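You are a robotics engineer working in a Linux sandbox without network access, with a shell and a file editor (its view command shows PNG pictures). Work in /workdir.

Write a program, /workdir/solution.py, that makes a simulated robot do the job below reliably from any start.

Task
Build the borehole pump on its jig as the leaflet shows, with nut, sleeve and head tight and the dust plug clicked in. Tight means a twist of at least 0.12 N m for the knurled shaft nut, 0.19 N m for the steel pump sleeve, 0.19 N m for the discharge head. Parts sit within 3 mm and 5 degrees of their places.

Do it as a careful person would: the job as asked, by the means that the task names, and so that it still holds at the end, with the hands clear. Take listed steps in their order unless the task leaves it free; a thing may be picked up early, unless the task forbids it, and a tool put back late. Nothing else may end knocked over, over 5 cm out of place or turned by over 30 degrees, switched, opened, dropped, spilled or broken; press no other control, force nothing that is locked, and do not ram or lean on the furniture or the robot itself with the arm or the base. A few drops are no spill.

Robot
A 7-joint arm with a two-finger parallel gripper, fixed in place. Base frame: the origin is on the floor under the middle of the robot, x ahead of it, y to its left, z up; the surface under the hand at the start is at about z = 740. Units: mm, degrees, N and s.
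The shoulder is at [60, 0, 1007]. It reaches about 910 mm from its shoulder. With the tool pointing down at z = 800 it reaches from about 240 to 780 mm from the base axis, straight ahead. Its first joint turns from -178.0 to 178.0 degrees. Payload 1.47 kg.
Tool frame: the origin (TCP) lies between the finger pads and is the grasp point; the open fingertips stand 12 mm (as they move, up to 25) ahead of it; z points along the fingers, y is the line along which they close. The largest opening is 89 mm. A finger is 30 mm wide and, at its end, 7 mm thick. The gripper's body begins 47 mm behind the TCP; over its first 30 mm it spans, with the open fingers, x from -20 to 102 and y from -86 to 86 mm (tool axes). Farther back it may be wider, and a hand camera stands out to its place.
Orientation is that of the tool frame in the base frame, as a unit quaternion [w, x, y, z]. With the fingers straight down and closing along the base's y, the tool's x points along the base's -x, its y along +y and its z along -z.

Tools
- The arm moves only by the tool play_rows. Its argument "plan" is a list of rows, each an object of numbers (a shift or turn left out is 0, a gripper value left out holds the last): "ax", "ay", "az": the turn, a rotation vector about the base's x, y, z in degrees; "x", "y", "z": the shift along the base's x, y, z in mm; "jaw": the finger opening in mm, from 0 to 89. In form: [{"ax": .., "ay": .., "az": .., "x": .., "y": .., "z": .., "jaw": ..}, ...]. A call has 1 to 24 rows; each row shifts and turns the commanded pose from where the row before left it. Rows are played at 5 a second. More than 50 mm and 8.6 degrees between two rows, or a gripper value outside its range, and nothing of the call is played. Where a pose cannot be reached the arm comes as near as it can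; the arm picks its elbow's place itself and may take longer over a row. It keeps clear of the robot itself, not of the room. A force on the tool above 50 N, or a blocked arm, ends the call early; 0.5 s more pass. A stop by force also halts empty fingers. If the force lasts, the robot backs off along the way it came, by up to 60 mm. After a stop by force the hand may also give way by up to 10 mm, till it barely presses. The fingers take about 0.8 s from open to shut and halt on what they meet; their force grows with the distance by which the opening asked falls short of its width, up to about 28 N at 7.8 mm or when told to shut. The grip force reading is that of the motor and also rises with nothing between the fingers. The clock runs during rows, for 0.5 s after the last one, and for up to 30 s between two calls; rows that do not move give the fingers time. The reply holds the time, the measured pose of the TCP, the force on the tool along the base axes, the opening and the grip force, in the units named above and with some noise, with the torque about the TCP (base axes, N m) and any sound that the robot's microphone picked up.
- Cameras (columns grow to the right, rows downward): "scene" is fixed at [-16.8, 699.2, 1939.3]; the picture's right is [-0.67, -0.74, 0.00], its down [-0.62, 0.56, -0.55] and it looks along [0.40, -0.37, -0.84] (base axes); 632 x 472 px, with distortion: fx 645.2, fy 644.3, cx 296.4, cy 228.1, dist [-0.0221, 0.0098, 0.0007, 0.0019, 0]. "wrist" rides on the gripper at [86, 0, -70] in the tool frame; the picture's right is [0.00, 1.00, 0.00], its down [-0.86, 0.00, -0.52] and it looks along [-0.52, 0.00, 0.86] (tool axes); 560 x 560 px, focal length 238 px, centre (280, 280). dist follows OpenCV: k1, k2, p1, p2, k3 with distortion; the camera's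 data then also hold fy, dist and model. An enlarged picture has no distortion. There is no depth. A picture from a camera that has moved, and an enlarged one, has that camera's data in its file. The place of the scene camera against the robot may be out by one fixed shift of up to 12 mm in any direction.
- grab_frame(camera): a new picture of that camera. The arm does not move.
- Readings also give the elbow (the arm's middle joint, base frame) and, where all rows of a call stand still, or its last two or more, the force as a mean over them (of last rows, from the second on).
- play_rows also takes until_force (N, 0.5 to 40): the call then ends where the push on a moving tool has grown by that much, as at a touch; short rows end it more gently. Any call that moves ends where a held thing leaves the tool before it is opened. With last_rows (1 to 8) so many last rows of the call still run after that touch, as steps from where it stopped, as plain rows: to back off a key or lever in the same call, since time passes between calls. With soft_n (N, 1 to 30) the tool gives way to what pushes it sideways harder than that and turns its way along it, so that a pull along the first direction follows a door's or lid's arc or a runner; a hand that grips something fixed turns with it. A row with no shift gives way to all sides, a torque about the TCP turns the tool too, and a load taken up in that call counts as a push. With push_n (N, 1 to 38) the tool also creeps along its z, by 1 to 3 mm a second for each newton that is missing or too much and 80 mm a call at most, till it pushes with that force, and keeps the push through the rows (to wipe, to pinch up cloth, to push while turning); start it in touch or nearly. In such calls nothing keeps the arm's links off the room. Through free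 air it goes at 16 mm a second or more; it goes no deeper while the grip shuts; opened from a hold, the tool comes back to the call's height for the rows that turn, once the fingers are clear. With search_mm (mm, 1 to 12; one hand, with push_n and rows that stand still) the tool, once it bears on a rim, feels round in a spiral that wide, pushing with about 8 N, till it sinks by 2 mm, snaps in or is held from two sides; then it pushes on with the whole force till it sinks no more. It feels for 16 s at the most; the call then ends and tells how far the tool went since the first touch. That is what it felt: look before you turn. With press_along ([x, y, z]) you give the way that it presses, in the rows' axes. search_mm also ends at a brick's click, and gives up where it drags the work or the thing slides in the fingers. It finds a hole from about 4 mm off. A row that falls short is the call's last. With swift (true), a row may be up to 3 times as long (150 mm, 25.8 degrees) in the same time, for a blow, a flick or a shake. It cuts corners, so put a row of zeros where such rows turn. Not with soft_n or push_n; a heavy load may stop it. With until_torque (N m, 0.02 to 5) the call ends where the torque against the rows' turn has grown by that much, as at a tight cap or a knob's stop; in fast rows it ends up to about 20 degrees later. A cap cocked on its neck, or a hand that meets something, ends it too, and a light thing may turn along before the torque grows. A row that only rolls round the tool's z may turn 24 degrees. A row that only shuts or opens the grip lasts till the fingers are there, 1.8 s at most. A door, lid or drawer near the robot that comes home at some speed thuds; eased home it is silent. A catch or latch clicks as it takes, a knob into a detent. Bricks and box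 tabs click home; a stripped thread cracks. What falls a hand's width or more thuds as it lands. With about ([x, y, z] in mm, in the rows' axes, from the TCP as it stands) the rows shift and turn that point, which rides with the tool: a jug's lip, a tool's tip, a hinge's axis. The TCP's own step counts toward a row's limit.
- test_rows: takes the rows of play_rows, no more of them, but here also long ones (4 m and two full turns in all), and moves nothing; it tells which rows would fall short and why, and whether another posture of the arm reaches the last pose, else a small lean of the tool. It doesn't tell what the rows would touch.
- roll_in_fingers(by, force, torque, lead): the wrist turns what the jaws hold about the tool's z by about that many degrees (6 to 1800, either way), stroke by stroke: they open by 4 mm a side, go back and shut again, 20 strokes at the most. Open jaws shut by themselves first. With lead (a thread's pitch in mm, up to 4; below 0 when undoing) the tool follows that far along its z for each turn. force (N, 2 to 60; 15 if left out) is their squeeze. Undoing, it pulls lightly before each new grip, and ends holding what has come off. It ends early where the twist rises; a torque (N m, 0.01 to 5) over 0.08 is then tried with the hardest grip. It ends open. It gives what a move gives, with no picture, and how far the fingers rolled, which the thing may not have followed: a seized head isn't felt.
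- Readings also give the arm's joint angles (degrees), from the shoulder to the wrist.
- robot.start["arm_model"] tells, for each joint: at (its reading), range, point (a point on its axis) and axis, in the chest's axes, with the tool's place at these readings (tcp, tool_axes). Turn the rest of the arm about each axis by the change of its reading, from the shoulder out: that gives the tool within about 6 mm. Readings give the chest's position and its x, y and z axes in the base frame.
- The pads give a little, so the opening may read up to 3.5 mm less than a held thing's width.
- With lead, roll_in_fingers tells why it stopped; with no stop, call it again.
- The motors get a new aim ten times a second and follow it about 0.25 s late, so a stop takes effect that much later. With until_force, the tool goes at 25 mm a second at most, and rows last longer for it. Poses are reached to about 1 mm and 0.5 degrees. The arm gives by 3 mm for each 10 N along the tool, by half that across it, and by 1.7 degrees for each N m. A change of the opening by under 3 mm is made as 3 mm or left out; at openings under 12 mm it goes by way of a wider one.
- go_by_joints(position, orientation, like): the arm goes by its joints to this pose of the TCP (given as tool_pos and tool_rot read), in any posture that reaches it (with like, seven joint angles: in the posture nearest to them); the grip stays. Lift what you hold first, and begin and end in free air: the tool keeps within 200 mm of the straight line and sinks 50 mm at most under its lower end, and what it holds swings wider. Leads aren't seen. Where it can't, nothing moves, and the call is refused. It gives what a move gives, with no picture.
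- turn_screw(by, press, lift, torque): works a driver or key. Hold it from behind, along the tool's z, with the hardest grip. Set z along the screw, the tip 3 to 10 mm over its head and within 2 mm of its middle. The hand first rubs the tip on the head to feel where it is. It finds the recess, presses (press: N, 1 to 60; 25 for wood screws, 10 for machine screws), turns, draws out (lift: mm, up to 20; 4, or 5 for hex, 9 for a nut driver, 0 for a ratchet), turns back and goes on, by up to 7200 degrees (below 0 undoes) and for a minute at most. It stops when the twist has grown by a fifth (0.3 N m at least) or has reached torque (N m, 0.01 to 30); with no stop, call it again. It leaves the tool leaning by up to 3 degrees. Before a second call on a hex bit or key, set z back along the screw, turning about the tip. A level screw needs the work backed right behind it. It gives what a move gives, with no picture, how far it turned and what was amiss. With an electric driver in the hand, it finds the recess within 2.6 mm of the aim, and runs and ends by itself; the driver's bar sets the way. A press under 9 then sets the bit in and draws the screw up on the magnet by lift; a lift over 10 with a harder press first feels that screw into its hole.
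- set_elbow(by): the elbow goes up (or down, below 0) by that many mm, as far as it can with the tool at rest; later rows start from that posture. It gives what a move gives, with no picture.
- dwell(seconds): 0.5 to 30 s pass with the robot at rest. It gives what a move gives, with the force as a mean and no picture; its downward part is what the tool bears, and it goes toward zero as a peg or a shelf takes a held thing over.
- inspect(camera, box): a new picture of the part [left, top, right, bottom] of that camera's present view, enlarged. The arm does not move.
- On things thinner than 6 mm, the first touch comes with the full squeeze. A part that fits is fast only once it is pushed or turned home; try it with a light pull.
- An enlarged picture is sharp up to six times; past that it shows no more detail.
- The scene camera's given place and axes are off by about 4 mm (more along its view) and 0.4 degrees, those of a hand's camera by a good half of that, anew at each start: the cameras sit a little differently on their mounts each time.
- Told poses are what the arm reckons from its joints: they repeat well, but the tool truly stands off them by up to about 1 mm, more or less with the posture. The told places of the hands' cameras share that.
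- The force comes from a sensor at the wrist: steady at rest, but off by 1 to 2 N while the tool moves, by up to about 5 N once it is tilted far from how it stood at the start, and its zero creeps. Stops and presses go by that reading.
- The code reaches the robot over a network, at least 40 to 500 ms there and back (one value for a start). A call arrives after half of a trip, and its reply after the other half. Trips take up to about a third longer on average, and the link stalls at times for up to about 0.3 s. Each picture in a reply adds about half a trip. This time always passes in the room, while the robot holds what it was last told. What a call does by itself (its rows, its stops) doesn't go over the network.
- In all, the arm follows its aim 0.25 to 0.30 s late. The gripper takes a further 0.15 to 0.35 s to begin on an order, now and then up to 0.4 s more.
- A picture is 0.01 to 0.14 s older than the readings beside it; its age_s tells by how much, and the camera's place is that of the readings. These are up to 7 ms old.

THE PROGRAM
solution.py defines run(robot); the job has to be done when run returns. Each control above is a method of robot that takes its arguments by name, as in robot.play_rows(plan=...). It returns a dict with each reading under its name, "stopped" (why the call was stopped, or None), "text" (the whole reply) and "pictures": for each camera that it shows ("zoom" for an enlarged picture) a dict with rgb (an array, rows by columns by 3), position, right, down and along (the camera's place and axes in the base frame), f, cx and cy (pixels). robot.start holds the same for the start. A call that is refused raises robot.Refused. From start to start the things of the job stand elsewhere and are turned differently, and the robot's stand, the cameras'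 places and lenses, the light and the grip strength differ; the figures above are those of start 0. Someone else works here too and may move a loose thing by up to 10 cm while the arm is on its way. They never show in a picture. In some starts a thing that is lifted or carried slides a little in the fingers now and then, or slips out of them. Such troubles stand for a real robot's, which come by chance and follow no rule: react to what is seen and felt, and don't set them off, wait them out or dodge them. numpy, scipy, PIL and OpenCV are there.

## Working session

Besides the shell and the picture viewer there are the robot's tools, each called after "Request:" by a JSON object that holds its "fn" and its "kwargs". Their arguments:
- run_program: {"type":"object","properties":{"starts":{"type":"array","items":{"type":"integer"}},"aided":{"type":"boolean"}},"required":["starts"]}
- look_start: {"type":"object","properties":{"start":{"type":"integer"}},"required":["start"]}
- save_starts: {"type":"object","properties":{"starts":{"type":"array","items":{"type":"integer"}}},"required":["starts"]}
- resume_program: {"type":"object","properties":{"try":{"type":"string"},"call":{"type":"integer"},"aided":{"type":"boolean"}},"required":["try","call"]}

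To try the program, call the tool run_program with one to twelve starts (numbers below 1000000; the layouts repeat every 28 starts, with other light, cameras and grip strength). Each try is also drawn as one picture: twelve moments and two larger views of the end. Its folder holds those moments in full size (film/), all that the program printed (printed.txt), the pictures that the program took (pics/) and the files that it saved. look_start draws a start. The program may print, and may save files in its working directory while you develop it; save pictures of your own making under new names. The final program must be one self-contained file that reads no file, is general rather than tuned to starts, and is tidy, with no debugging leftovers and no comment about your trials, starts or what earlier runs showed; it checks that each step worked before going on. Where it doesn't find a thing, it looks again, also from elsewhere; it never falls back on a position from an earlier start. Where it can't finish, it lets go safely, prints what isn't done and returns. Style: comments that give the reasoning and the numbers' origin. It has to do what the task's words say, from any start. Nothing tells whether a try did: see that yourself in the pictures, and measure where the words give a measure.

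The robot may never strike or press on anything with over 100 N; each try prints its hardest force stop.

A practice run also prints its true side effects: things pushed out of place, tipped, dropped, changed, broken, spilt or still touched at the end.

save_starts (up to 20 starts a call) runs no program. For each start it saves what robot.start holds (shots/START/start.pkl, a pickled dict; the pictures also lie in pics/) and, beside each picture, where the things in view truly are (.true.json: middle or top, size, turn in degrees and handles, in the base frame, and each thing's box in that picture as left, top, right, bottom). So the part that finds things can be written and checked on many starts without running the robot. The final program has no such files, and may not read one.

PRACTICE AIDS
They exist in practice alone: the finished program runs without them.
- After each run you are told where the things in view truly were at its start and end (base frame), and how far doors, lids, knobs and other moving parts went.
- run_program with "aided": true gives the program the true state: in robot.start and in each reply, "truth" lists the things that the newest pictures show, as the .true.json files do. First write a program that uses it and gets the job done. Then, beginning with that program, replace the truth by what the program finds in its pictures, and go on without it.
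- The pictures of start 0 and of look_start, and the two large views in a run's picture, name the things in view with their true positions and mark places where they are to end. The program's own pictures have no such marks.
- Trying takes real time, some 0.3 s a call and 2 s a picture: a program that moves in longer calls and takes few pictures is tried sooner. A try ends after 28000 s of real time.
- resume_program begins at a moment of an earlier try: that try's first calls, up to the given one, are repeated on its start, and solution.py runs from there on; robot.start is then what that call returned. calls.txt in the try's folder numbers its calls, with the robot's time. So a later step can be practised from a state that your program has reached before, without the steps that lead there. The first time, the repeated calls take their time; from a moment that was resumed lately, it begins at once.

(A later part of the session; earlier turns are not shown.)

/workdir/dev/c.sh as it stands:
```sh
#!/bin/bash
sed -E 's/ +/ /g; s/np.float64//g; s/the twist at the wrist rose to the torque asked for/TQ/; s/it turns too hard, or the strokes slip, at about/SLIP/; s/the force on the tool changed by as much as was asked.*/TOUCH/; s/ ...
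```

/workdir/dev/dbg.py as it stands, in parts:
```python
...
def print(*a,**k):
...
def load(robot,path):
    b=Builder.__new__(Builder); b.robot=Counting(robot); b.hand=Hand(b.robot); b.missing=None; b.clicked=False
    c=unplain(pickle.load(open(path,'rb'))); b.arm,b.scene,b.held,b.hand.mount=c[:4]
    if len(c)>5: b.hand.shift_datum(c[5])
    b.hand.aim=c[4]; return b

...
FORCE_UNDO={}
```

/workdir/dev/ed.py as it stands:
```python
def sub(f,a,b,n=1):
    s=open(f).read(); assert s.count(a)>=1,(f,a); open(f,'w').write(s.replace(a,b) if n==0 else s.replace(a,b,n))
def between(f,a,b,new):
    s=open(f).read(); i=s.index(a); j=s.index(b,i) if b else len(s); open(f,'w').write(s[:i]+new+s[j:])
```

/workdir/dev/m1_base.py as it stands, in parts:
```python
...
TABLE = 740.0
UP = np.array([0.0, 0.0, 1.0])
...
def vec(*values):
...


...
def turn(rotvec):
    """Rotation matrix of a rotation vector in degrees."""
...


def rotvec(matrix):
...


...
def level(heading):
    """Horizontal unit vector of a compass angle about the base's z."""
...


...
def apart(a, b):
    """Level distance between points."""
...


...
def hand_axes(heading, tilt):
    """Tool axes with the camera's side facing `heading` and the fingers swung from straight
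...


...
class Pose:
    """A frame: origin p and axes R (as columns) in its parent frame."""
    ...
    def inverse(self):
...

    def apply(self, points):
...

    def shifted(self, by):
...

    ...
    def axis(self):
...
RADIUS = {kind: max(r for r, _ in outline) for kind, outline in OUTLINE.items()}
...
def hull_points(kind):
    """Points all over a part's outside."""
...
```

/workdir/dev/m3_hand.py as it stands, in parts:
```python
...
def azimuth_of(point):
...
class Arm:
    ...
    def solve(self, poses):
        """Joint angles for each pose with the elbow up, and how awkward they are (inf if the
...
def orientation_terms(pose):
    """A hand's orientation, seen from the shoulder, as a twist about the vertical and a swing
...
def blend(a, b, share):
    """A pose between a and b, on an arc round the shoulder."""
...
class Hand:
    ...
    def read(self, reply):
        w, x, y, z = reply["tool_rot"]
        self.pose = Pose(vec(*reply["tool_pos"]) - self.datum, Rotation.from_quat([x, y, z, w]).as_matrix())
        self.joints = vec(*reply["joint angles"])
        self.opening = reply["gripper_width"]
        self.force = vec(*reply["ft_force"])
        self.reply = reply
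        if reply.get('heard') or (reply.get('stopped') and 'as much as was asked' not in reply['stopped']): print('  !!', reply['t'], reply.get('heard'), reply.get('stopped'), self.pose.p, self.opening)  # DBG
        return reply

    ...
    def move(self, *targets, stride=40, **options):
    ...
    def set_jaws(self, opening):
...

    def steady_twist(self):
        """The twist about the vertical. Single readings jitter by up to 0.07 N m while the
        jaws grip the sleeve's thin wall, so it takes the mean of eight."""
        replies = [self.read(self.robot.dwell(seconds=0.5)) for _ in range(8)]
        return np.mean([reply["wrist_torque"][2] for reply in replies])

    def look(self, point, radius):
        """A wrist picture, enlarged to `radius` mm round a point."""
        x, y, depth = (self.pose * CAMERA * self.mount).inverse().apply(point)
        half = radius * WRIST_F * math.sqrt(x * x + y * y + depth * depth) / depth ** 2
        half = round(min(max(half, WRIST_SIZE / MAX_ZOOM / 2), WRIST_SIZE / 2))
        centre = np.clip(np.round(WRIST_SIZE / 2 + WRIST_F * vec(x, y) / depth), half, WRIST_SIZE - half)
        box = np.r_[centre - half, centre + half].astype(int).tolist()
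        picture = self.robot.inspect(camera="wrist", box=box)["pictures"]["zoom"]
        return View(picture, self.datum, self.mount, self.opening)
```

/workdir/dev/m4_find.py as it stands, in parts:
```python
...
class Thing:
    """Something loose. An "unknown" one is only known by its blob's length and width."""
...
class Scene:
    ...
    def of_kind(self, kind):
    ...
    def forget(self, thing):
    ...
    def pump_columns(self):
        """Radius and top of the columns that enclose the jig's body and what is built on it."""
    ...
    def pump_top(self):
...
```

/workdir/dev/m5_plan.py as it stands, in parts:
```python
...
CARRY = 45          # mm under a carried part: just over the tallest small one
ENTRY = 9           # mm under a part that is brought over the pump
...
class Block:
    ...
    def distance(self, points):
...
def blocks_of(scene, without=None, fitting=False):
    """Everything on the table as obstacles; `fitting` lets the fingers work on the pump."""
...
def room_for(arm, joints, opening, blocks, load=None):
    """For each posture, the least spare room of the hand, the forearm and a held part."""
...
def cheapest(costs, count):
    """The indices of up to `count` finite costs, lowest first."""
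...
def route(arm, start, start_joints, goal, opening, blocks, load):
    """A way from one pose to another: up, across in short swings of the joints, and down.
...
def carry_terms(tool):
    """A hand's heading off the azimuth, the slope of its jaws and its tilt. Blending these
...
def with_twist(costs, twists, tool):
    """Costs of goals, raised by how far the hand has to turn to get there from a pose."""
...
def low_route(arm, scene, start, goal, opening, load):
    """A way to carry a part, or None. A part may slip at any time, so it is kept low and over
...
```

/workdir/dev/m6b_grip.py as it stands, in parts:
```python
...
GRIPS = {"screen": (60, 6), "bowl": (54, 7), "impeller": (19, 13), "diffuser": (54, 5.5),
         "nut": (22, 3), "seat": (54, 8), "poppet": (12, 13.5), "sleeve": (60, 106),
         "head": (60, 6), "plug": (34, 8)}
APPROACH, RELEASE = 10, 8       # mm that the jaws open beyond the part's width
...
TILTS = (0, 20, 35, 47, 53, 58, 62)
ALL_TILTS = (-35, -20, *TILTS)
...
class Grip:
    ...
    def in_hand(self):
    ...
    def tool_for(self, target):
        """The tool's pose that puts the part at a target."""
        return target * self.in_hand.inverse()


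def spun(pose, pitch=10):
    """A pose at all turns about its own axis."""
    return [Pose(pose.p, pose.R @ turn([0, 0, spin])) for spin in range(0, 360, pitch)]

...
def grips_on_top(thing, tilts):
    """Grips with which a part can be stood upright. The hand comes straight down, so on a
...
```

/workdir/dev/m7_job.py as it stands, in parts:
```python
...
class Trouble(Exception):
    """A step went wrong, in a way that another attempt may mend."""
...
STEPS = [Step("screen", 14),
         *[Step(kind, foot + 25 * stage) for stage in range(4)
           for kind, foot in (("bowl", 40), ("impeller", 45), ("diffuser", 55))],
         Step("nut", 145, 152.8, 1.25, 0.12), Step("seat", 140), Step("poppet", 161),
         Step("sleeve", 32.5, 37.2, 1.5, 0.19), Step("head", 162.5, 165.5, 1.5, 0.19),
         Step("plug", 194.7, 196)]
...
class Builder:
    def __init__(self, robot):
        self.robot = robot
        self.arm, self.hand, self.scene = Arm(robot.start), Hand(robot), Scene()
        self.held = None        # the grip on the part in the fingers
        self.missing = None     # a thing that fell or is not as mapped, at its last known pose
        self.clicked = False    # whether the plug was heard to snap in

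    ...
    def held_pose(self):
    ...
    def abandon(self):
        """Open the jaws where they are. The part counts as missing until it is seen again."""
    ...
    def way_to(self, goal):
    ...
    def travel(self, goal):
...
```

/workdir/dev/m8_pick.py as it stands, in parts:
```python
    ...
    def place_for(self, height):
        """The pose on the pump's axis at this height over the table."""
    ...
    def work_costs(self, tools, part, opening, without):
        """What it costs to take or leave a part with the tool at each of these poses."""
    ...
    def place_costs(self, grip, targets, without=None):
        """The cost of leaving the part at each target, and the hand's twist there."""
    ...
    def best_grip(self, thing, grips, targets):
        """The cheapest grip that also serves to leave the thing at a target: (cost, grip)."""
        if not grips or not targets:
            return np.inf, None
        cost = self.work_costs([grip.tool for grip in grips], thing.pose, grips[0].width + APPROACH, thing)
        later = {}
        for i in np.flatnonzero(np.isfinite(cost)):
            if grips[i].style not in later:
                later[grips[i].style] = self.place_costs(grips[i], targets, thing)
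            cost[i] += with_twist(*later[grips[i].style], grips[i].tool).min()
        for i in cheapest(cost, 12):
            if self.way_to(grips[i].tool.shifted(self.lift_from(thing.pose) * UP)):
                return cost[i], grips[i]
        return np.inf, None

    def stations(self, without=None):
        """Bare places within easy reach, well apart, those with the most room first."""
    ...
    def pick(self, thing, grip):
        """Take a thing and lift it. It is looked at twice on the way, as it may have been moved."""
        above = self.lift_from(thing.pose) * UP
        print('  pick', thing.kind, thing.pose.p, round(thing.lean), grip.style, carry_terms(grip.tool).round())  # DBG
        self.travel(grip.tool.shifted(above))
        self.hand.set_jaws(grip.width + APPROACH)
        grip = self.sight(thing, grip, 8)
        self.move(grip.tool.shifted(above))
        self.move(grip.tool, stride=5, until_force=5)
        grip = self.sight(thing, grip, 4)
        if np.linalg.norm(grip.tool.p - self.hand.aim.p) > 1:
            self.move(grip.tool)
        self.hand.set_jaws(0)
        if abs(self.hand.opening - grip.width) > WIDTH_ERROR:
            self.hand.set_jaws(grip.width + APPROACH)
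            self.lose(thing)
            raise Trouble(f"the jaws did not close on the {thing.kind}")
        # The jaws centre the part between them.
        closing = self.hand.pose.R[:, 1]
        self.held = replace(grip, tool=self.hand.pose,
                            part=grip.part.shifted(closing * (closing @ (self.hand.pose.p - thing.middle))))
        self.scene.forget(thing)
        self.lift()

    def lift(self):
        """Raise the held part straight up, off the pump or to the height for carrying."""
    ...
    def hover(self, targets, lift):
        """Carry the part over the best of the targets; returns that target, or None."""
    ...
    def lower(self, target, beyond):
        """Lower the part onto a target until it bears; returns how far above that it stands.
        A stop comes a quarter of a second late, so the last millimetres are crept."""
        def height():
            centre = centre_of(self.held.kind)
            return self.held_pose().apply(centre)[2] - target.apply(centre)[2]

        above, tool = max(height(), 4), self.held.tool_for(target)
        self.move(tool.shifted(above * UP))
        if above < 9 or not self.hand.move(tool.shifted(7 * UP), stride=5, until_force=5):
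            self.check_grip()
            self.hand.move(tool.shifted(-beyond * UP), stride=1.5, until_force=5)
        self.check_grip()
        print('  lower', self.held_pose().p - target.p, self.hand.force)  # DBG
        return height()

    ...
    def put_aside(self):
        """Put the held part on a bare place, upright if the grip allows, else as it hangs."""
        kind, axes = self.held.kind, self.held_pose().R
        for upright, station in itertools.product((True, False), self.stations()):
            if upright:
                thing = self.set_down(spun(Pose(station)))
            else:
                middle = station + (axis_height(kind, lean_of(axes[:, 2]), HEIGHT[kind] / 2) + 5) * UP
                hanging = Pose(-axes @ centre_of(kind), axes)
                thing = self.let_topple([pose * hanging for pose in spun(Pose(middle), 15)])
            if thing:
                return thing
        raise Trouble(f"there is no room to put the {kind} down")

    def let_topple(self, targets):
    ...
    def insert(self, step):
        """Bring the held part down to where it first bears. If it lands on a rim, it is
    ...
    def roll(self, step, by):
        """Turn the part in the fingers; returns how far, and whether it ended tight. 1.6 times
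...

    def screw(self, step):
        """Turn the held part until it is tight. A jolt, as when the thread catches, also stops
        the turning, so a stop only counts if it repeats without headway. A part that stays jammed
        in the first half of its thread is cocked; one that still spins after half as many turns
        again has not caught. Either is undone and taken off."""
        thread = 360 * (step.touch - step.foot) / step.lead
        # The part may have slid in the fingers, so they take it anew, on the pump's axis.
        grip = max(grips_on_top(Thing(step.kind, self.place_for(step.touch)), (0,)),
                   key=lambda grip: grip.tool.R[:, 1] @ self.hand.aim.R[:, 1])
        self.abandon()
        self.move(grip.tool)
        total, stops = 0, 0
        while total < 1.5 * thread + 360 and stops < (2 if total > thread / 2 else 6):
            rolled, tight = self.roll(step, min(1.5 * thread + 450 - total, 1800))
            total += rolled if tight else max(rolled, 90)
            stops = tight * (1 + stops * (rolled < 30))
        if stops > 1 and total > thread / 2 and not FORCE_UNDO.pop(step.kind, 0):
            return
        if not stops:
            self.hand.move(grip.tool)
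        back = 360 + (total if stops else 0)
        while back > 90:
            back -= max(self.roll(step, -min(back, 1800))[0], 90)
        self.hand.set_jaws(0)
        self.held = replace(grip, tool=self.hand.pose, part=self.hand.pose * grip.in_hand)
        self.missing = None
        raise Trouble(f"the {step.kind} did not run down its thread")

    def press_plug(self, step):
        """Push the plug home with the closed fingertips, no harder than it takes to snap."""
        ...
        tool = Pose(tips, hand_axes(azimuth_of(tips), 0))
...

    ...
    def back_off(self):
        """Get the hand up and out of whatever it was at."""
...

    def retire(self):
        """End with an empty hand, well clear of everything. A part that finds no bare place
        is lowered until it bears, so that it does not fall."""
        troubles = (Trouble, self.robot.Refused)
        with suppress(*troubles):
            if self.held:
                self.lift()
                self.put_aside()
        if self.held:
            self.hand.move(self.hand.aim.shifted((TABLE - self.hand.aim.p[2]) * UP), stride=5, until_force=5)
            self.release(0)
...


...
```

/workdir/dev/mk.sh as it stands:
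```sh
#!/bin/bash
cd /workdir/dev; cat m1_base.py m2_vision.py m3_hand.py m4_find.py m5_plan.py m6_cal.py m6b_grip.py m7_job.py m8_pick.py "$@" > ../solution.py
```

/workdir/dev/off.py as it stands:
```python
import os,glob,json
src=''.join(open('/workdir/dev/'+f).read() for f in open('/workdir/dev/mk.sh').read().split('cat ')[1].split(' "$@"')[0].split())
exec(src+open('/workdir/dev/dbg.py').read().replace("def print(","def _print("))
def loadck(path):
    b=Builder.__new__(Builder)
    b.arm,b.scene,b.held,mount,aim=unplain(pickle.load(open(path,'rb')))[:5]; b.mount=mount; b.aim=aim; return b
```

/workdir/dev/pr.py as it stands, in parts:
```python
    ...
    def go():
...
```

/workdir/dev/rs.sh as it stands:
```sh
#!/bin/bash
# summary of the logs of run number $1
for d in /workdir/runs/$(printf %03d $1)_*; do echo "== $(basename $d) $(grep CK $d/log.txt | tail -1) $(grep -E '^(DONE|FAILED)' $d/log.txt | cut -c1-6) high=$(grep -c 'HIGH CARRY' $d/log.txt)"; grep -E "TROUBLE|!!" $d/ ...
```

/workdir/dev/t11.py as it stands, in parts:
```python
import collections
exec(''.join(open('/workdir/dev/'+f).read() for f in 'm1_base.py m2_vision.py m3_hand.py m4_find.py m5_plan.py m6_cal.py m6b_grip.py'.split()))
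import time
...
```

```bash
cd /workdir/dev; cat > /tmp/e.py <<'E'
import sys; sys.path.insert(0,'/workdir/dev')
from ed import *
between('m3_hand.py','    def steady_twist(self):','    def look(self','')
sub('m3_hand.py','''        self.force = vec(*reply["ft_force"])\n''','')
sub('m8_pick.py',"self.held_pose().p - target.p, self.hand.force)  # DBG","self.held_pose().p - target.p)  # DBG")
between('m8_pick.py','    def screw(self, step):','    def press_plug','''    def twist(self, step):
        """A sixth of a turn with the jaws shut, which heeds no jolt. It can't force anything:
        the pads slip at about 0.6 N m."""
        start = self.hand.aim
        self.hand.set_jaws(0)
        self.hand.move(Pose(start.p - step.lead / 6 * UP, turn(-60 * UP) @ start.R))
        self.hand.set_jaws(GRIPS[step.kind][0] + RELEASE)
        self.move(Pose(self.hand.aim.p, start.R))

    def screw(self, step):
        """Turn the held part until it is tight. A part that rattles on the start of its thread
        also stops the turning, so a stop only counts if it repeats without headway, and early
        ones are helped on with a plain twist. A part that stays jammed in the first half of its
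        thread is cocked; one that still spins after half as many turns again has not caught.
        Either is undone and taken off."""
        thread = 360 * (step.touch - step.foot) / step.lead
        # The part may have slid in the fingers, so they take it anew, on the pump's axis.
        grip = max(grips_on_top(Thing(step.kind, self.place_for(step.touch)), (0,)),
                   key=lambda grip: grip.tool.R[:, 1] @ self.hand.aim.R[:, 1])
        self.abandon()
        self.move(grip.tool)
        total, stops = 0, 0
        while total < 1.5 * thread + 360 and stops < (2 if total > 0.75 * thread else 6):
            if stops and total <= 0.75 * thread:
                self.twist(step)
            rolled, tight = self.roll(step, min(1.5 * thread + 450 - total, 1800))
            total += rolled if tight else max(rolled, 90)
            stops = tight * (1 + stops * (rolled < 30))
        if stops > 1 and total > thread / 2 and not FORCE_UNDO.pop(step.kind, 0):
            return
        if not stops:
            self.hand.move(grip.tool)
        back = 360 + (total + 360 if stops else 0)
        while back > 90:
            back -= max(self.roll(step, -min(back, 1800))[0], 90)
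        self.hand.set_jaws(0)
        self.held = replace(grip, tool=self.hand.pose, part=self.hand.pose * grip.in_hand)
        self.missing = None
        raise Trouble(f"the {step.kind} did not run down its thread")

''')
E
python3 /tmp/e.py; cat > /tmp/p.py <<'E'
exec(open('/workdir/dev/off.py').read())
b=loadck('/workdir/runs/049_start65/ck_18.pkl')
print(b.scene.jig.p,b.scene.pump_columns(),[(t.kind,t.pose.p) for t in b.scene.things])
th=b.scene.of_kind('plug')[0]
G=grips_on_top(th,ALL_TILTS)
c=b.work_costs([g.tool for g in G],th.pose,44,th)
for g,k in zip(G,c):
    if np.isfinite(k): print(g.style,carry_terms(g.tool).round(),round(k,1))
E
python3 /tmp/p.py | ./c.sh 200 | head -40; grep -A30 "^CK 18" ../runs/049_start65/log.txt | ./c.sh | head -20
```

```text
[ 594.44 -149.78 739.5 ] [(30.1, 752.0), (30, (940.9))] [('plug', array([ 659.55, -175.48, 740. ]))]
(-20,) [16. 0. 20.] 6.3
(-20,) [26. -0. 20.] 7.5
(-20,) [36. 0. 20.] 9.3
(-20,) [-14. 0. 20.] 11.8
(-20,) [-4. 0. 20.] 9.0
(-20,) [ 6. 0. 20.] 6.8
CK 18 call 829 t 1726.0
 pick plug [ 659.71 -175.8 740. ] 0 (-20,) [16. 0. 20.]
 #75 plug sight 0.29 [ 0.54 -0.09 0. ]
TROUBLE 836 the plug is not where it was
 patches [(array([ 663.02, -176.07]), array([30.48, 38.05, 1.02, -0.18, 1. , 0.12]))]
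 #76 plug examine [ 663.02 -176.07 755. ] [(0.56, 6), (0.56, 6), (0.55, 6), (0.55, 6), (0.55, 6), (0.55, 6)] [
 #77 plug examine [ 663.02 -176.07 755. ] [(0.56, 6), (0.56, 6), (0.55, 6), (0.55, 6), (0.55, 6), (0.55, 6)] [
 #78 plug examine [ 663.02 -176.07 755. ] [(0.56, 6), (0.56, 6), (0.55, 6), (0.55, 6), (0.55, 6), (0.55, 6)] [
 pick plug [ 657.45 -175.57 739.41] 6 (20,) [-138. -3. -25.]
 #79 plug sight 0.49 [-0.04 -0.3 0. ]
 #80 plug sight 0.39 [0.04 0.13 0. ]
TROUBLE 868 there is no room to put the plug down
TROUBLE 869 there is no room to put the plug down
TROUBLE 870 there is no room to put the plug down
TROUBLE 871 there is no room to put the plug down
TROUBLE 872 there is no room to put the plug down
TROUBLE 873 there is no room to put the plug down
TROUBLE 874 there is no room to put the plug down
TROUBLE 875 there is no room to put the plug down
TROUBLE 876 there is no room to put the plug down
```

```bash
cd /workdir/dev; grep -n -E "^(PLATE|BOLT|CERTAIN|GRID)" m*.py; nproc; grep -h "^cal" ../runs/0[34]*/log.txt | sed -E 's/.*\] \[([^]]*)\] (-?[0-9.]+) .*/\1 \2/' | awk '{printf "%d,%d,%d\n",$1,$2,$4}' | sort -u | awk -F, '{k=int($1/5)" "int($2/5); if(!(k in s)){s[k]=1; printf "%s  ",$0}}'; cat > cov.py <<'E'
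import sys
exec(open('/workdir/dev/off.py').read())
from multiprocessing import Pool
import types
def job(a):
    n,jig,r,h=a
    b=loadck('/workdir/runs/049_start65/ck_%d.pkl'%n); step=STEPS[n]
    sh=vec(*jig,TABLE)-b.scene.jig.p*(1,1,0)-TABLE*UP
    b.scene.jig=b.scene.jig.shifted(sh); b.scene.fitted=[(k,p.shifted(sh)) for k,p in b.scene.fitted]; b.scene.paper[:]=False
    th=Thing(step.kind,Pose(vec(*jig,TABLE)+r*level(h)),1.0); b.scene.things=[th]
    if min(bl.distance(th.pose.p[None]) for bl in blocks_of(b.scene,th))<RADIUS[step.kind]: return '#'
    P=Pose(vec(560,0,1150),hand_axes(0,15))
    b.hand=types.SimpleNamespace(aim=P,pose=P,joints=b.arm.solve([P])[0][0],opening=60)
    b.move=lambda *a,**k:None; b.travel=lambda *a:None
    tg=spun(b.place_for(step.bearing)); lift=b.scene.pump_top()+ENTRY-tg[0].p[2]; tag='D'
    c,g=b.best_grip(th,grips_on_top(th,(0,) if step.lead else TILTS),tg)
    if g is None:
        tag='S'; lift=25
        for st in b.stations(th):
            tg=spun(Pose(st)); c,g=b.best_grip(th,grips_on_top(th,ALL_TILTS),tg)
            if g: break
    if g is None: return '-'
    b.held=g; b.scene.forget(th); P=g.tool.shifted(CARRY*UP)
    b.hand=types.SimpleNamespace(aim=P,pose=P,joints=b.arm.solve([P])[0][0],opening=g.width)
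    return tag if b.hover(tg,lift) else 'x'
if __name__=='__main__':
  with Pool(4) as pool:
    for n in map(int,sys.argv[1:]):
      for jig in ((594,-150),(640,60),(520,80)):
        print(STEPS[n].kind,jig,' '.join('%d:'%r+''.join(pool.map(job,[(n,jig,r,h) for h in range(0,360,30)])) for r in (70,85,100,120))) if 0 else builtins.print(STEPS[n].kind,jig,' '.join('%d:'%r+''.join(pool.map(job,[(n,jig,r,h) for h in range(0,360,30)])) for r in (70,85,100,120)),flush=True)
E
sed -i 's/^exec(src+open/exec(src+"\\nprint=lambda *a,**k:None\\n"*("cov" in __import__("sys").argv[0])+open/' off.py; time OMP_NUM_THREADS=1 python3 cov.py 18 17
```

```text
m2_vision.py:114:BOLTS = [(x, y) for x in (-40.2, 40.2) for y in (-50.2, 50.2)]
m2_vision.py:115:BOLT_RADIUS, BOLT_TOP = 4.6, 10
m4_find.py:20:PLATE = vec(50, 60, 8)      # half length, half width and thickness of the jig's blue plate
m4_find.py:21:GRID = 5.0                  # mm, cells of the table map
m4_find.py:22:GRID_ORIGIN, GRID_SHAPE = vec(0, -1000), (260, 400)
m4_find.py:23:CERTAIN = 2.0               # the score of a thing that was set down or examined from close by
2
593,-49,0  593,-50,0  594,-149,0  594,0,0  594,150,0  594,49,0  595,-48,0  595,-50,0  595,0,0  595,49,0  595,50,0  plug (594, -150) 70:S#####D##### 85:DD#D#DDD#D#D 100:DDDDDDDDDDDD 120:DDDDDDDDDDDD
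plug (640, 60) 70:S#####D##### 85:DS#D#DDD#D#S 100:DDDDDDDDDDDD 120:DDDDDDDDDDDD
plug (520, 80) 70:D#####D##### 85:DD#D#DDD#D#D 100:DDDDDDDDDDDD 120:DDDDDDDDDDDD
head (594, -150) 70:############ 85:S#####S##### 100:DD#D#DDD#D#D 120:DDDDDDDDDDDD
head (640, 60) 70:############ 85:S#####S##### 100:DD#D#DDD#D#D 120:DDDDDDDDDDDD
head (520, 80) 70:############ 85:S#####S##### 100:DD#D#DDD#D#D 120:DDDDDDDDDDDD
real	0m46.951s
user	1m20.304s
sys	0m0.391s
```

```bash
cd /workdir; python3 mont.py /tmp/m.png 3 0.6 runs/049_start65/d075.jpg runs/049_start65/d076.jpg runs/049_start65/d077.jpg runs/049_start65/d078.jpg runs/049_start65/d079.jpg runs/049_start65/d080.jpg
```

```text
(no output)
```

View /tmp/m.png

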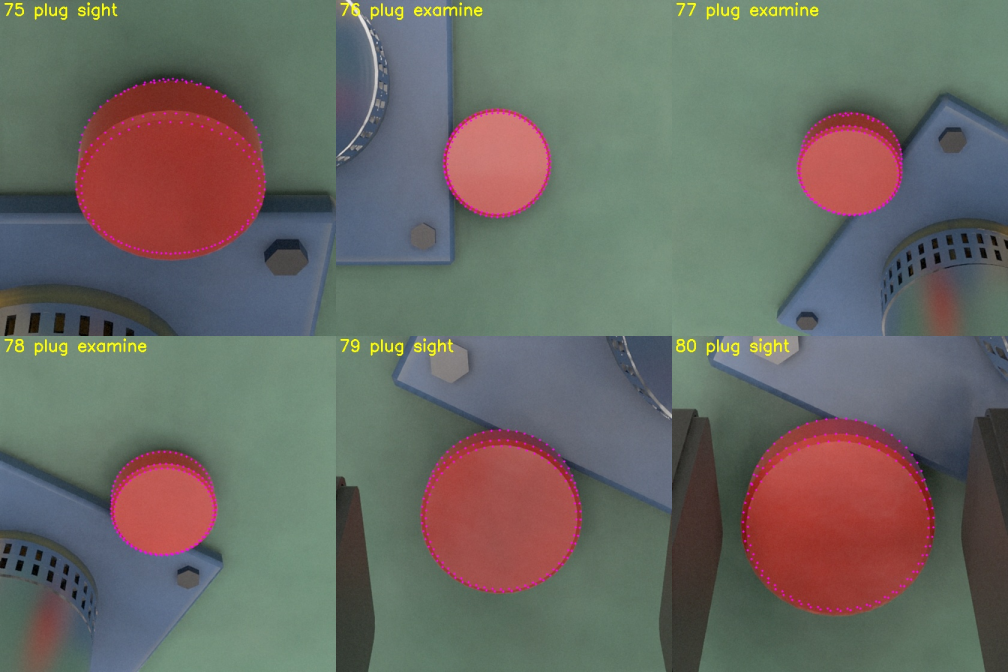

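```bash
cd /workdir/dev; cat > /tmp/p.py <<'E'
exec(open('/workdir/dev/off.py').read())
import types
b=loadck('/workdir/runs/049_start65/ck_18.pkl')
for hd in (-8,0,8):
  th=Thing('plug',Pose(vec(657.45,-175.57,739.41),turn(6*level(90+hd))),2.0); b.scene.things=[th]
  P=Pose(vec(560,0,1150),hand_axes(0,15))
  b.hand=types.SimpleNamespace(aim=P,pose=P,joints=b.arm.solve([P])[0][0],opening=89); b.held=None
  G=grips_on_top(th,ALL_TILTS)
  c=b.work_costs([g.tool for g in G],th.pose,44,th)
  b.scene.things=[]
  st=b.stations(th)[0]
  for i in cheapest(c,9):
    g=G[i]; L=g.tool.shifted(CARRY*UP); J=b.arm.solve([L])[0][0]; load=g.in_hand.apply(hull_points('plug'))
    tg=spun(Pose(st)); pc=with_twist(*b.place_costs(g,tg),g.tool); goal=g.tool_for(tg[pc.argmin()].shifted(25*UP))
    builtins.print(hd,g.style,carry_terms(g.tool).round(),round(c[i],1),round(pc.min(),1),bool(b.way_to(g.tool.shifted(55*UP))),bool(low_route(b.arm,b.scene,L,goal,34,load)),bool(route(b.arm,L,J,goal,34,blocks_of(b.scene),load)))
E
python3 /tmp/p.py | ./c.sh 200 | head -40
```

```text
-8 (-20,) [48. 4. 25.] 13.8 1.1 True False False
-8 (20,) [-132. -4. -25.] 15.2 2.3 False False False
0 (-20,) [46. 3. 25.] 12.3 1.2 True False False
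0 (20,) [-134. -3. -25.] 13.7 2.3 True False False
8 (-20,) [44. 2. 26.] 12.6 1.2 True False False
8 (-20,) [-56. -6. 21.] 13.7 1.1 True False True
8 (20,) [-136. -2. -26.] 14.1 2.4 True False False
8 (20,) [124. 6. -21.] 14.8 2.2 True False False
```

```bash
cd /workdir/dev; cp m5_plan.py /tmp/m5_old.py; cat > /tmp/e.py <<'E'
import sys; sys.path.insert(0,'/workdir/dev')
from ed import *
between('m5_plan.py','''        shifts = np.array([(-inward, aside''','''    best, best_room = None, 5.0''','''        upright = hand_axes(azimuth_of(pose.p) + orientation_terms(pose)[2], 0)
        trials = [Pose(pose.p + turn([0, 0, azimuth_of(pose.p)]) @ vec(-inward, aside, height - pose.p[2]), axes)
                  for axes in (pose.R, upright) for inward in (0, 25, 50, 100, 150)
                  for aside in (0, 90, -90, 180, -180)]
        cost = arm.solve(trials)[1] + [apart(trial.p, pose.p) / 25 + 5 * (trial.R is upright) for trial in trials]
        for i in cheapest(cost, 20):
            # Obstacles are columns, so a plumb ramp is as free as its lower end; others are checked.
            if i == 0:
                return trials[i]
            ramp, awkward = arm.solve([blend(pose, trials[i], share) for share in np.linspace(0.1, 0.9, 9)])
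            if np.isfinite(awkward).all() and room_for(arm, ramp, opening, blocks, load).min() > 0:
                return trials[i]
        return None

''')
E
python3 /tmp/e.py; time python3 /tmp/p.py | ./c.sh 200 | head -40
```

```text
-8 (-20,) [48. 4. 25.] 13.8 1.1 True False True
-8 (20,) [-132. -4. -25.] 15.2 2.3 True False True
0 (-20,) [46. 3. 25.] 12.3 1.2 True False True
0 (20,) [-134. -3. -25.] 13.7 2.3 True False True
8 (-20,) [44. 2. 26.] 12.6 1.2 True False True
8 (-20,) [-56. -6. 21.] 13.7 1.1 True False True
8 (20,) [-136. -2. -26.] 14.1 2.4 True False False
8 (20,) [124. 6. -21.] 14.8 2.2 True False True
real	0m18.109s
user	0m18.108s
sys	0m0.035s
```

```bash
cd /workdir/dev; cat > /tmp/e.py <<'E'
import sys; sys.path.insert(0,'/workdir/dev')
from ed import *
sub('m8_pick.py','''        raise Trouble(f"there is no room to put the {kind} down")
''','''        self.put_back()
        raise Trouble(f"there is no way to carry the {kind} off")

    def put_back(self):
        """Lower the held part where it is until it bears, so that it does not fall, and let go."""
        self.hand.move(self.hand.aim.shifted((TABLE - self.hand.aim.p[2]) * UP), stride=5, until_force=5)
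        self.abandon()
''')
between('m8_pick.py','    def retire(self):','        with suppress(*troubles):\n            self.back_off()','''    def retire(self):
        """End with an empty hand, well clear of everything."""
        troubles = (Trouble, self.robot.Refused)
        with suppress(*troubles):
            if self.held:
                self.lift()
                self.put_aside()
        if self.held:
            self.put_back()
''')
sub('m8_pick.py','''        later = {}
        for i in np.flatnonzero(np.isfinite(cost)):
''','''        later = {}
        for i in np.flatnonzero(np.isfinite(cost)):
            # If the thing is still there after a try, some other grip may do better.
            cost[i] += 4 * sum(grips[i].resembles(old) for old in self.tried)
''')
sub('m8_pick.py','''        self.travel(grip.tool.shifted(above))
        self.hand.set_jaws(grip.width + APPROACH)
''','''        self.tried.append(grip)
        self.travel(grip.tool.shifted(above))
        self.hand.set_jaws(grip.width + APPROACH)
''')
sub('m7_job.py','''        self.clicked = False ''','''        self.tried = []         # every grip so far
        self.clicked = False ''')
sub('m6b_grip.py','''        return target * self.in_hand.inverse()
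''','''        return target * self.in_hand.inverse()

    def resembles(self, other):
        offset = self.tool.inverse() * other.tool
        return np.linalg.norm(offset.p) < 20 and np.linalg.norm(rotvec(offset.R)) < 25
''')
sub('dbg.py','b.clicked=False','b.clicked=False; b.tried=[]')
sub('off.py','b.mount=mount;','b.mount=mount; b.tried=[];')
E
python3 /tmp/e.py; ./mk.sh dbg.py; cd ..; python3 -c "import solution"
```

```text
(no output)
```

Request:
{"fn": "run_program", "kwargs": {"starts": [93,121,84,85,86,87]}}

```text
start 93: the program ran to its end; ended at 1637 s after 688 calls; force stops 0; side effects: none; picture: runs/051_start93/film.png
truly, at the start (base frame, mm): suction screen middle [331.0, -396.0, 749.0], turned 153.0 degrees; stage bowl middle [369.0, 53.0, 749.0], turned 149.0 degrees; stage impeller middle [522.0, -129.0, 752.0], turned -81.0 degrees; stage diffuser middle [679.0, 29.0, 747.0], turned -85.0 degrees; stage bowl middle [503.0, -273.0, 749.0], turned 89.0 degrees; stage impeller middle [715.0, 378.0, 752.0], turned -68.0 degrees; stage diffuser middle [611.0, 157.0, 747.0], turned -100.0 degrees; stage bowl middle [555.0, 259.0, 749.0], turned -82.0 degrees; stage impeller middle [477.0, -8.0, 752.0], turned 173.0 degrees; stage diffuser middle [468.0, 209.0, 747.0], turned 64.0 degrees; stage bowl middle [434.0, 322.0, 749.0], turned -66.0 degrees; stage impeller middle [591.0, -38.0, 752.0], turned 67.0 degrees; stage diffuser middle [724.0, 215.0, 747.0], turned -5.0 degrees; valve seat middle [529.0, -571.0, 755.0], turned -169.0 degrees; valve poppet middle [463.0, -359.0, 752.0], turned -13.0 degrees; knurled shaft nut middle [660.0, -39.0, 746.0], turned 6.0 degrees
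truly, at the end (base frame, mm): suction screen middle [595.0, -150.0, 763.0], turned -171.0 degrees; steel pump sleeve middle [595.0, -150.0, 839.0], turned -120.0 degrees; discharge head middle [595.0, -150.0, 922.0], turned -33.0 degrees; red dust plug middle [595.0, -150.0, 943.0], turned -35.0 degrees; leaflet middle [925.0, 92.0, 873.0], turned -80.0 degrees
DONE

start 121: the program ran to its end; ended at 1772 s after 731 calls; force stops 0; side effects: none; picture: runs/051_start121/film.png
truly, at the start (base frame, mm): suction screen middle [331.0, -396.0, 749.0], turned 153.0 degrees; stage bowl middle [369.0, 53.0, 749.0], turned 149.0 degrees; stage impeller middle [522.0, -129.0, 752.0], turned -81.0 degrees; stage diffuser middle [679.0, 29.0, 747.0], turned -85.0 degrees; stage bowl middle [503.0, -273.0, 749.0], turned 89.0 degrees; stage impeller middle [715.0, 378.0, 752.0], turned -68.0 degrees; stage diffuser middle [611.0, 157.0, 747.0], turned -100.0 degrees; stage bowl middle [555.0, 259.0, 749.0], turned -82.0 degrees; stage impeller middle [477.0, -8.0, 752.0], turned 173.0 degrees; stage diffuser middle [468.0, 209.0, 747.0], turned 64.0 degrees; stage bowl middle [434.0, 322.0, 749.0], turned -66.0 degrees; stage impeller middle [591.0, -38.0, 752.0], turned 67.0 degrees; stage diffuser middle [724.0, 215.0, 747.0], turned -5.0 degrees; valve seat middle [529.0, -571.0, 755.0], turned -169.0 degrees; valve poppet middle [463.0, -359.0, 752.0], turned -13.0 degrees; knurled shaft nut middle [660.0, -39.0, 746.0], turned 6.0 degrees
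truly, at the end (base frame, mm): suction screen middle [596.0, -150.0, 763.0], turned 180.0 degrees; steel pump sleeve middle [595.0, -150.0, 839.0], turned -86.0 degrees; discharge head middle [595.0, -150.0, 922.0], turned -27.0 degrees; red dust plug middle [595.0, -150.0, 943.0], turned -38.0 degrees; leaflet middle [925.0, 92.0, 873.0], turned -80.0 degrees
DONE

start 84: the program ran to its end; ended at 1489 s after 661 calls; force stops 0; side effects: none; picture: runs/051_start84/film.png
truly, at the start (base frame, mm): suction screen middle [641.0, -86.0, 749.0], turned 12.0 degrees; stage bowl middle [539.0, 143.0, 749.0], turned 110.0 degrees; stage impeller middle [651.0, 136.0, 752.0], turned 145.0 degrees; stage diffuser middle [536.0, 293.0, 747.0], turned -172.0 degrees; stage bowl middle [679.0, 2.0, 749.0], turned 63.0 degrees; stage impeller middle [397.0, 104.0, 752.0], turned 120.0 degrees; stage diffuser middle [508.0, -16.0, 747.0], turned 105.0 degrees; stage bowl middle [741.0, 195.0, 749.0], turned 15.0 degrees; stage impeller middle [615.0, 410.0, 752.0], turned 96.0 degrees; stage diffuser middle [628.0, 321.0, 747.0], turned -120.0 degrees; stage bowl middle [338.0, 415.0, 749.0], turned -48.0 degrees; stage impeller middle [473.0, 456.0, 752.0], turned 129.0 degrees; stage diffuser middle [724.0, 461.0, 747.0], turned 170.0 degrees; valve seat middle [456.0, -270.0, 755.0], turned -155.0 degrees; valve poppet middle [751.0, 51.0, 752.0], turned 150.0 degrees; knurled shaft nut middle [674.0, -247.0, 746.0], turned -115.0 degrees
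truly, at the end (base frame, mm): suction screen middle [595.0, 50.0, 763.0], turned 30.0 degrees; steel pump sleeve middle [595.0, 50.0, 839.0], turned 124.0 degrees; discharge head middle [595.0, 50.0, 922.0], turned -22.0 degrees; red dust plug middle [595.0, 50.0, 943.0], turned -25.0 degrees
DONE

start 85: the program ran to its end; ended at 1624 s after 637 calls; force stops 0; side effects: none; picture: runs/051_start85/film.png
truly, at the start (base frame, mm): suction screen middle [870.0, -152.0, 749.0], turned -10.0 degrees; stage bowl middle [494.0, 46.0, 749.0], turned 113.0 degrees; stage impeller middle [607.0, 304.0, 752.0], turned -60.0 degrees; stage diffuser middle [712.0, 42.0, 747.0], turned -23.0 degrees; stage bowl middle [746.0, 125.0, 749.0], turned -178.0 degrees; stage impeller middle [499.0, 325.0, 752.0], turned 25.0 degrees; stage diffuser middle [416.0, 296.0, 747.0], turned 69.0 degrees; stage bowl middle [763.0, 491.0, 749.0], turned -118.0 degrees; stage impeller middle [298.0, 403.0, 752.0], turned -46.0 degrees; stage diffuser middle [683.0, 351.0, 747.0], turned 94.0 degrees; stage bowl middle [395.0, 155.0, 749.0], turned 62.0 degrees; stage impeller middle [623.0, 223.0, 752.0], turned 23.0 degrees; stage diffuser middle [667.0, 524.0, 747.0], turned -123.0 degrees; valve seat middle [498.0, -171.0, 755.0], turned -136.0 degrees; valve poppet middle [758.0, -44.0, 752.0], turned -73.0 degrees; knurled shaft nut middle [539.0, 171.0, 746.0], turned 82.0 degrees
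truly, at the end (base frame, mm): suction screen middle [595.0, 49.0, 763.0], turned -29.0 degrees; stage bowl middle [595.0, 50.0, 789.0], turned 107.0 degrees; stage diffuser middle [595.0, 49.0, 802.0], turned -16.0 degrees; stage bowl middle [595.0, 49.0, 814.0], turned -167.0 degrees; stage diffuser middle [595.0, 49.0, 827.0], turned 36.0 degrees; stage bowl middle [595.0, 50.0, 864.0], turned 161.0 degrees; stage impeller middle [595.0, 50.0, 872.0], turned -86.0 degrees; stage diffuser middle [594.0, 50.0, 852.0], turned 78.0 degrees; stage bowl middle [595.0, 50.0, 839.0], turned 60.0 degrees; stage diffuser middle [595.0, 49.0, 877.0], turned -151.0 degrees; valve seat middle [498.0, -171.0, 755.0], turned -136.0 degrees; valve poppet middle [758.0, -44.0, 752.0], turned -73.0 degrees; knurled shaft nut middle [595.0, 50.0, 891.0], turned 164.0 degrees; steel pump sleeve middle [655.0, -310.0, 770.0], turned 70.0 degrees; discharge head middle [368.0, -365.0, 759.0], turned 13.0 degrees; red dust plug middle [632.0, -37.0, 748.0], turned 39.0 degrees
FAILED Trouble('the nut is stuck on the pump')

start 86: the program ran to its end; ended at 1332 s after 610 calls; force stops 0; side effects: none; picture: runs/051_start86/film.png
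truly, at the start (base frame, mm): suction screen middle [436.0, -210.0, 749.0], turned -39.0 degrees; stage bowl middle [517.0, -71.0, 749.0], turned 144.0 degrees; stage impeller middle [753.0, 9.0, 752.0], turned 134.0 degrees; stage diffuser middle [603.0, 213.0, 747.0], turned 169.0 degrees; stage bowl middle [477.0, 23.0, 749.0], turned -27.0 degrees; stage impeller middle [572.0, 308.0, 752.0], turned -68.0 degrees; stage diffuser middle [618.0, 53.0, 747.0], turned 101.0 degrees; stage bowl middle [450.0, 443.0, 749.0], turned -63.0 degrees; stage impeller middle [365.0, 214.0, 752.0], turned 125.0 degrees; stage diffuser middle [757.0, 117.0, 747.0], turned -96.0 degrees; stage bowl middle [442.0, 119.0, 749.0], turned 103.0 degrees; stage impeller middle [457.0, 348.0, 752.0], turned 135.0 degrees; stage diffuser middle [685.0, 357.0, 747.0], turned 169.0 degrees; valve seat middle [599.0, -410.0, 755.0], turned 133.0 degrees; valve poppet middle [712.0, -398.0, 752.0], turned -169.0 degrees; knurled shaft nut middle [592.0, -188.0, 746.0], turned -10.0 degrees
truly, at the end (base frame, mm): suction screen middle [595.0, -51.0, 763.0], turned -31.0 degrees; steel pump sleeve middle [595.0, -50.0, 839.0], turned 100.0 degrees; discharge head middle [595.0, -50.0, 922.0], turned -117.0 degrees; red dust plug middle [595.0, -50.0, 943.0], turned -152.0 degrees
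DONE

start 87: the program ran to its end; ended at 1498 s after 682 calls; force stops 0; side effects: none; picture: runs/051_start87/film.png
truly, at the start (base frame, mm): suction screen middle [501.0, 0.0, 749.0], turned -2.0 degrees; stage bowl middle [676.0, 267.0, 749.0], turned 93.0 degrees; stage impeller middle [763.0, 48.0, 752.0], turned 113.0 degrees; stage diffuser middle [673.0, 381.0, 747.0], turned -91.0 degrees; stage bowl middle [314.0, 504.0, 749.0], turned -124.0 degrees; stage impeller middle [454.0, 297.0, 752.0], turned 132.0 degrees; stage diffuser middle [488.0, 142.0, 747.0], turned 166.0 degrees; stage bowl middle [420.0, 382.0, 749.0], turned 29.0 degrees; stage impeller middle [615.0, 493.0, 752.0], turned -135.0 degrees; stage diffuser middle [585.0, 268.0, 747.0], turned -37.0 degrees; stage bowl middle [697.0, 548.0, 749.0], turned 89.0 degrees; stage impeller middle [505.0, 642.0, 752.0], turned 120.0 degrees; stage diffuser middle [593.0, 398.0, 747.0], turned 120.0 degrees; valve seat middle [610.0, -52.0, 755.0], turned -3.0 degrees; valve poppet middle [458.0, 224.0, 752.0], turned -74.0 degrees; knurled shaft nut middle [704.0, 172.0, 746.0], turned -112.0 degrees
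truly, at the end (base frame, mm): suction screen middle [596.0, 151.0, 763.0], turned -2.0 degrees; steel pump sleeve middle [595.0, 150.0, 839.0], turned 76.0 degrees; discharge head middle [595.0, 150.0, 922.0], turned 74.0 degrees; red dust plug middle [595.0, 150.0, 943.0], turned -32.0 degrees
DONE
```

```bash
cd /workdir/dev; ./rs.sh 51 110 4; sed -n '/^CK 13/,$p' ../runs/051_start85/log.txt | ./c.sh 130 | head -40
```

```text
== 051_start121 CK 18 call 673 t 1674.7 DONE high=1
TROUBLE 443 the sleeve is not where it was
TROUBLE 470 the move ended early: stopped in row 9: the force on the tool changed by as much as was asked; the
TROUBLE 522 the sleeve was upside down
TROUBLE 552 the move ended early: stopped in row 9: the force on the tool changed by as much as was asked; the
== 051_start84 CK 18 call 595 t 1385.1 DONE high=0
TROUBLE 495 the sleeve was upside down
  !! 1410.1 None stopped in row 17: the held thing left the tool; the commanded pose is now the measured one [
TROUBLE 611 the plug slipped out of the fingers
== 051_start85 CK 13 call 358 t 559.4 FAILED high=0
  !! 992.3 None it turns too hard, or the strokes slip, at about 0.37 N m [594.6   50.2  912.43] 32.8
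  !! 1182.6 None it turns too hard, or the strokes slip, at about 0.37 N m [594.6   50.5  916.53] 33.5
  !! 1288.9 None it turns too hard, or the strokes slip, at about 0.36 N m [594.5   50.6  918.63] 33.5
  !! 1318.6 None the grip shut on nothing [595.4   52.1  921.43] 0.0
<run_path>.Trouble: the nut is stuck on the pump

Giving up, because the nut is stuck on the pump. Not fitted: nut, seat, poppet, sleeve, head, plug.
== 051_start86 CK 18 call 551 t 1250.6 DONE high=0
  !! 552.2 None stopped in row 13: the held thing left the tool; the commanded pose is now the measured one [5
TROUBLE 332 the impeller slipped out of the fingers
  !! 592.1 None stopped in row 4: the held thing left the tool; the commanded pose is now the measured one [54
TROUBLE 357 the impeller slipped out of the fingers
== 051_start87 CK 18 call 648 t 1443.3 DONE high=0
TROUBLE 352 the impeller is not where it was
TROUBLE 526 the sleeve was upside down
  !! 1312.8 None stopped in row 3: the held thing left the tool; the commanded pose is now the measured one [ 
TROUBLE 607 the head slipped out of the fingers
== 051_start93 CK 18 call 630 t 1537.2 DONE high=1
TROUBLE 555 the sleeve does not go on
CK 13 call 358 t 559.4
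 pick nut [536.85 169.3 740. ] 0 (0,) [-10. 0. 0.]
 #53 nut sight 0.61 [1.74 1.02 0. ]
 #54 nut sight 0.66 [-0.15 0.08 0. ]
 carry 0 13 [ 5. 0. -5. -0. 2. 0. -1.]
 #55 nut held 0.63 0.64 [-0.14 -1.04 -0.17] [-0.04 -0.25 0. ]
 lower [0.11 0.22 0.13]
 roll 1060.0 [595.3 50. 916.83] 32.8 None
 roll 1080.0 [594.8 50. 914.33] 32.8 None
 !! 751.0 None TQ [594.9 49.2 913.33] 32.8
 roll 307.0 [594.9 49.2 913.33] 32.8 TQ
 !! 800.0 None TQ [594.8 49.9 912.83] 32.8
 roll 320.0 [594.8 49.9 912.83] 32.8 TQ
 roll 670.0 [594.3 49.8 911.43] 32.8 None
 !! 893.1 None TQ [594.2 49.8 911.33] 32.8
 roll 181.0 [594.2 49.8 911.33] 32.8 TQ
 !! 908.1 None TQ [594.3 50.2 911.23] 32.8
 roll 36.0 [594.3 50.2 911.23] 32.8 TQ
 !! 924.4 None TQ [595. 50. 911.13] 32.8
 roll 52.0 [595. 50. 911.13] 32.8 TQ
 !! 938.8 None TQ [594.8 50.5 911.03] 32.8
 roll 79.0 [594.8 50.5 911.03] 32.8 TQ
 !! 992.3 None SLIP 0.37 N m [594.6 50.2 912.43] 32.8
 roll -472.0 [594.6 50.2 912.43] 32.8 SLIP 0.37 N m
 roll -690.0 [593.1 50.5 914.03] 33.5 None
 roll -445.0 [594.4 50.2 915.13] 32.8 None
 !! 1182.6 None SLIP 0.37 N m [594.6 50.5 916.53] 33.5
 roll -463.0 [594.6 50.5 916.53] 33.5 SLIP 0.37 N m
 roll -605.0 [594.7 50.5 918.43] 32.8 None
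 !! 1288.9 None SLIP 0.36 N m [594.5 50.6 918.63] 33.5
 roll -102.0 [594.5 50.6 918.63] 33.5 SLIP 0.36 N m
 !! 1318.6 None the grip shut on nothing [595.4 52.1 921.43] 0.0
 roll -224.0 [595.4 52.1 921.43] 0.0 the grip shut on nothing
TROUBLE 394 the fingers came off the nut
 patches []
 #56 nut examine [594.34 49.1 897. ] [(0.73, 1), (0.73, 1), (0.36, 2), (0.36, 2)] [594.29 49.38 883.79]
 #57 nut examine [594.34 49.1 897. ] [(0.73, 1), (0.73, 1), (0.36, 2), (0.36, 2)] [594.29 49.38 883.79]
 #58 nut examine [594.34 49.1 897. ] [(0.73, 1), (0.73, 1), (0.36, 2), (0.36, 2)] [594.29 49.38 883.79]
 pick nut [594.29 49.38 883.79] 1 (0,) [-4. -1. 1.]
 #59 nut sight 0.68 [-0.05 -0.04 0. ]
```

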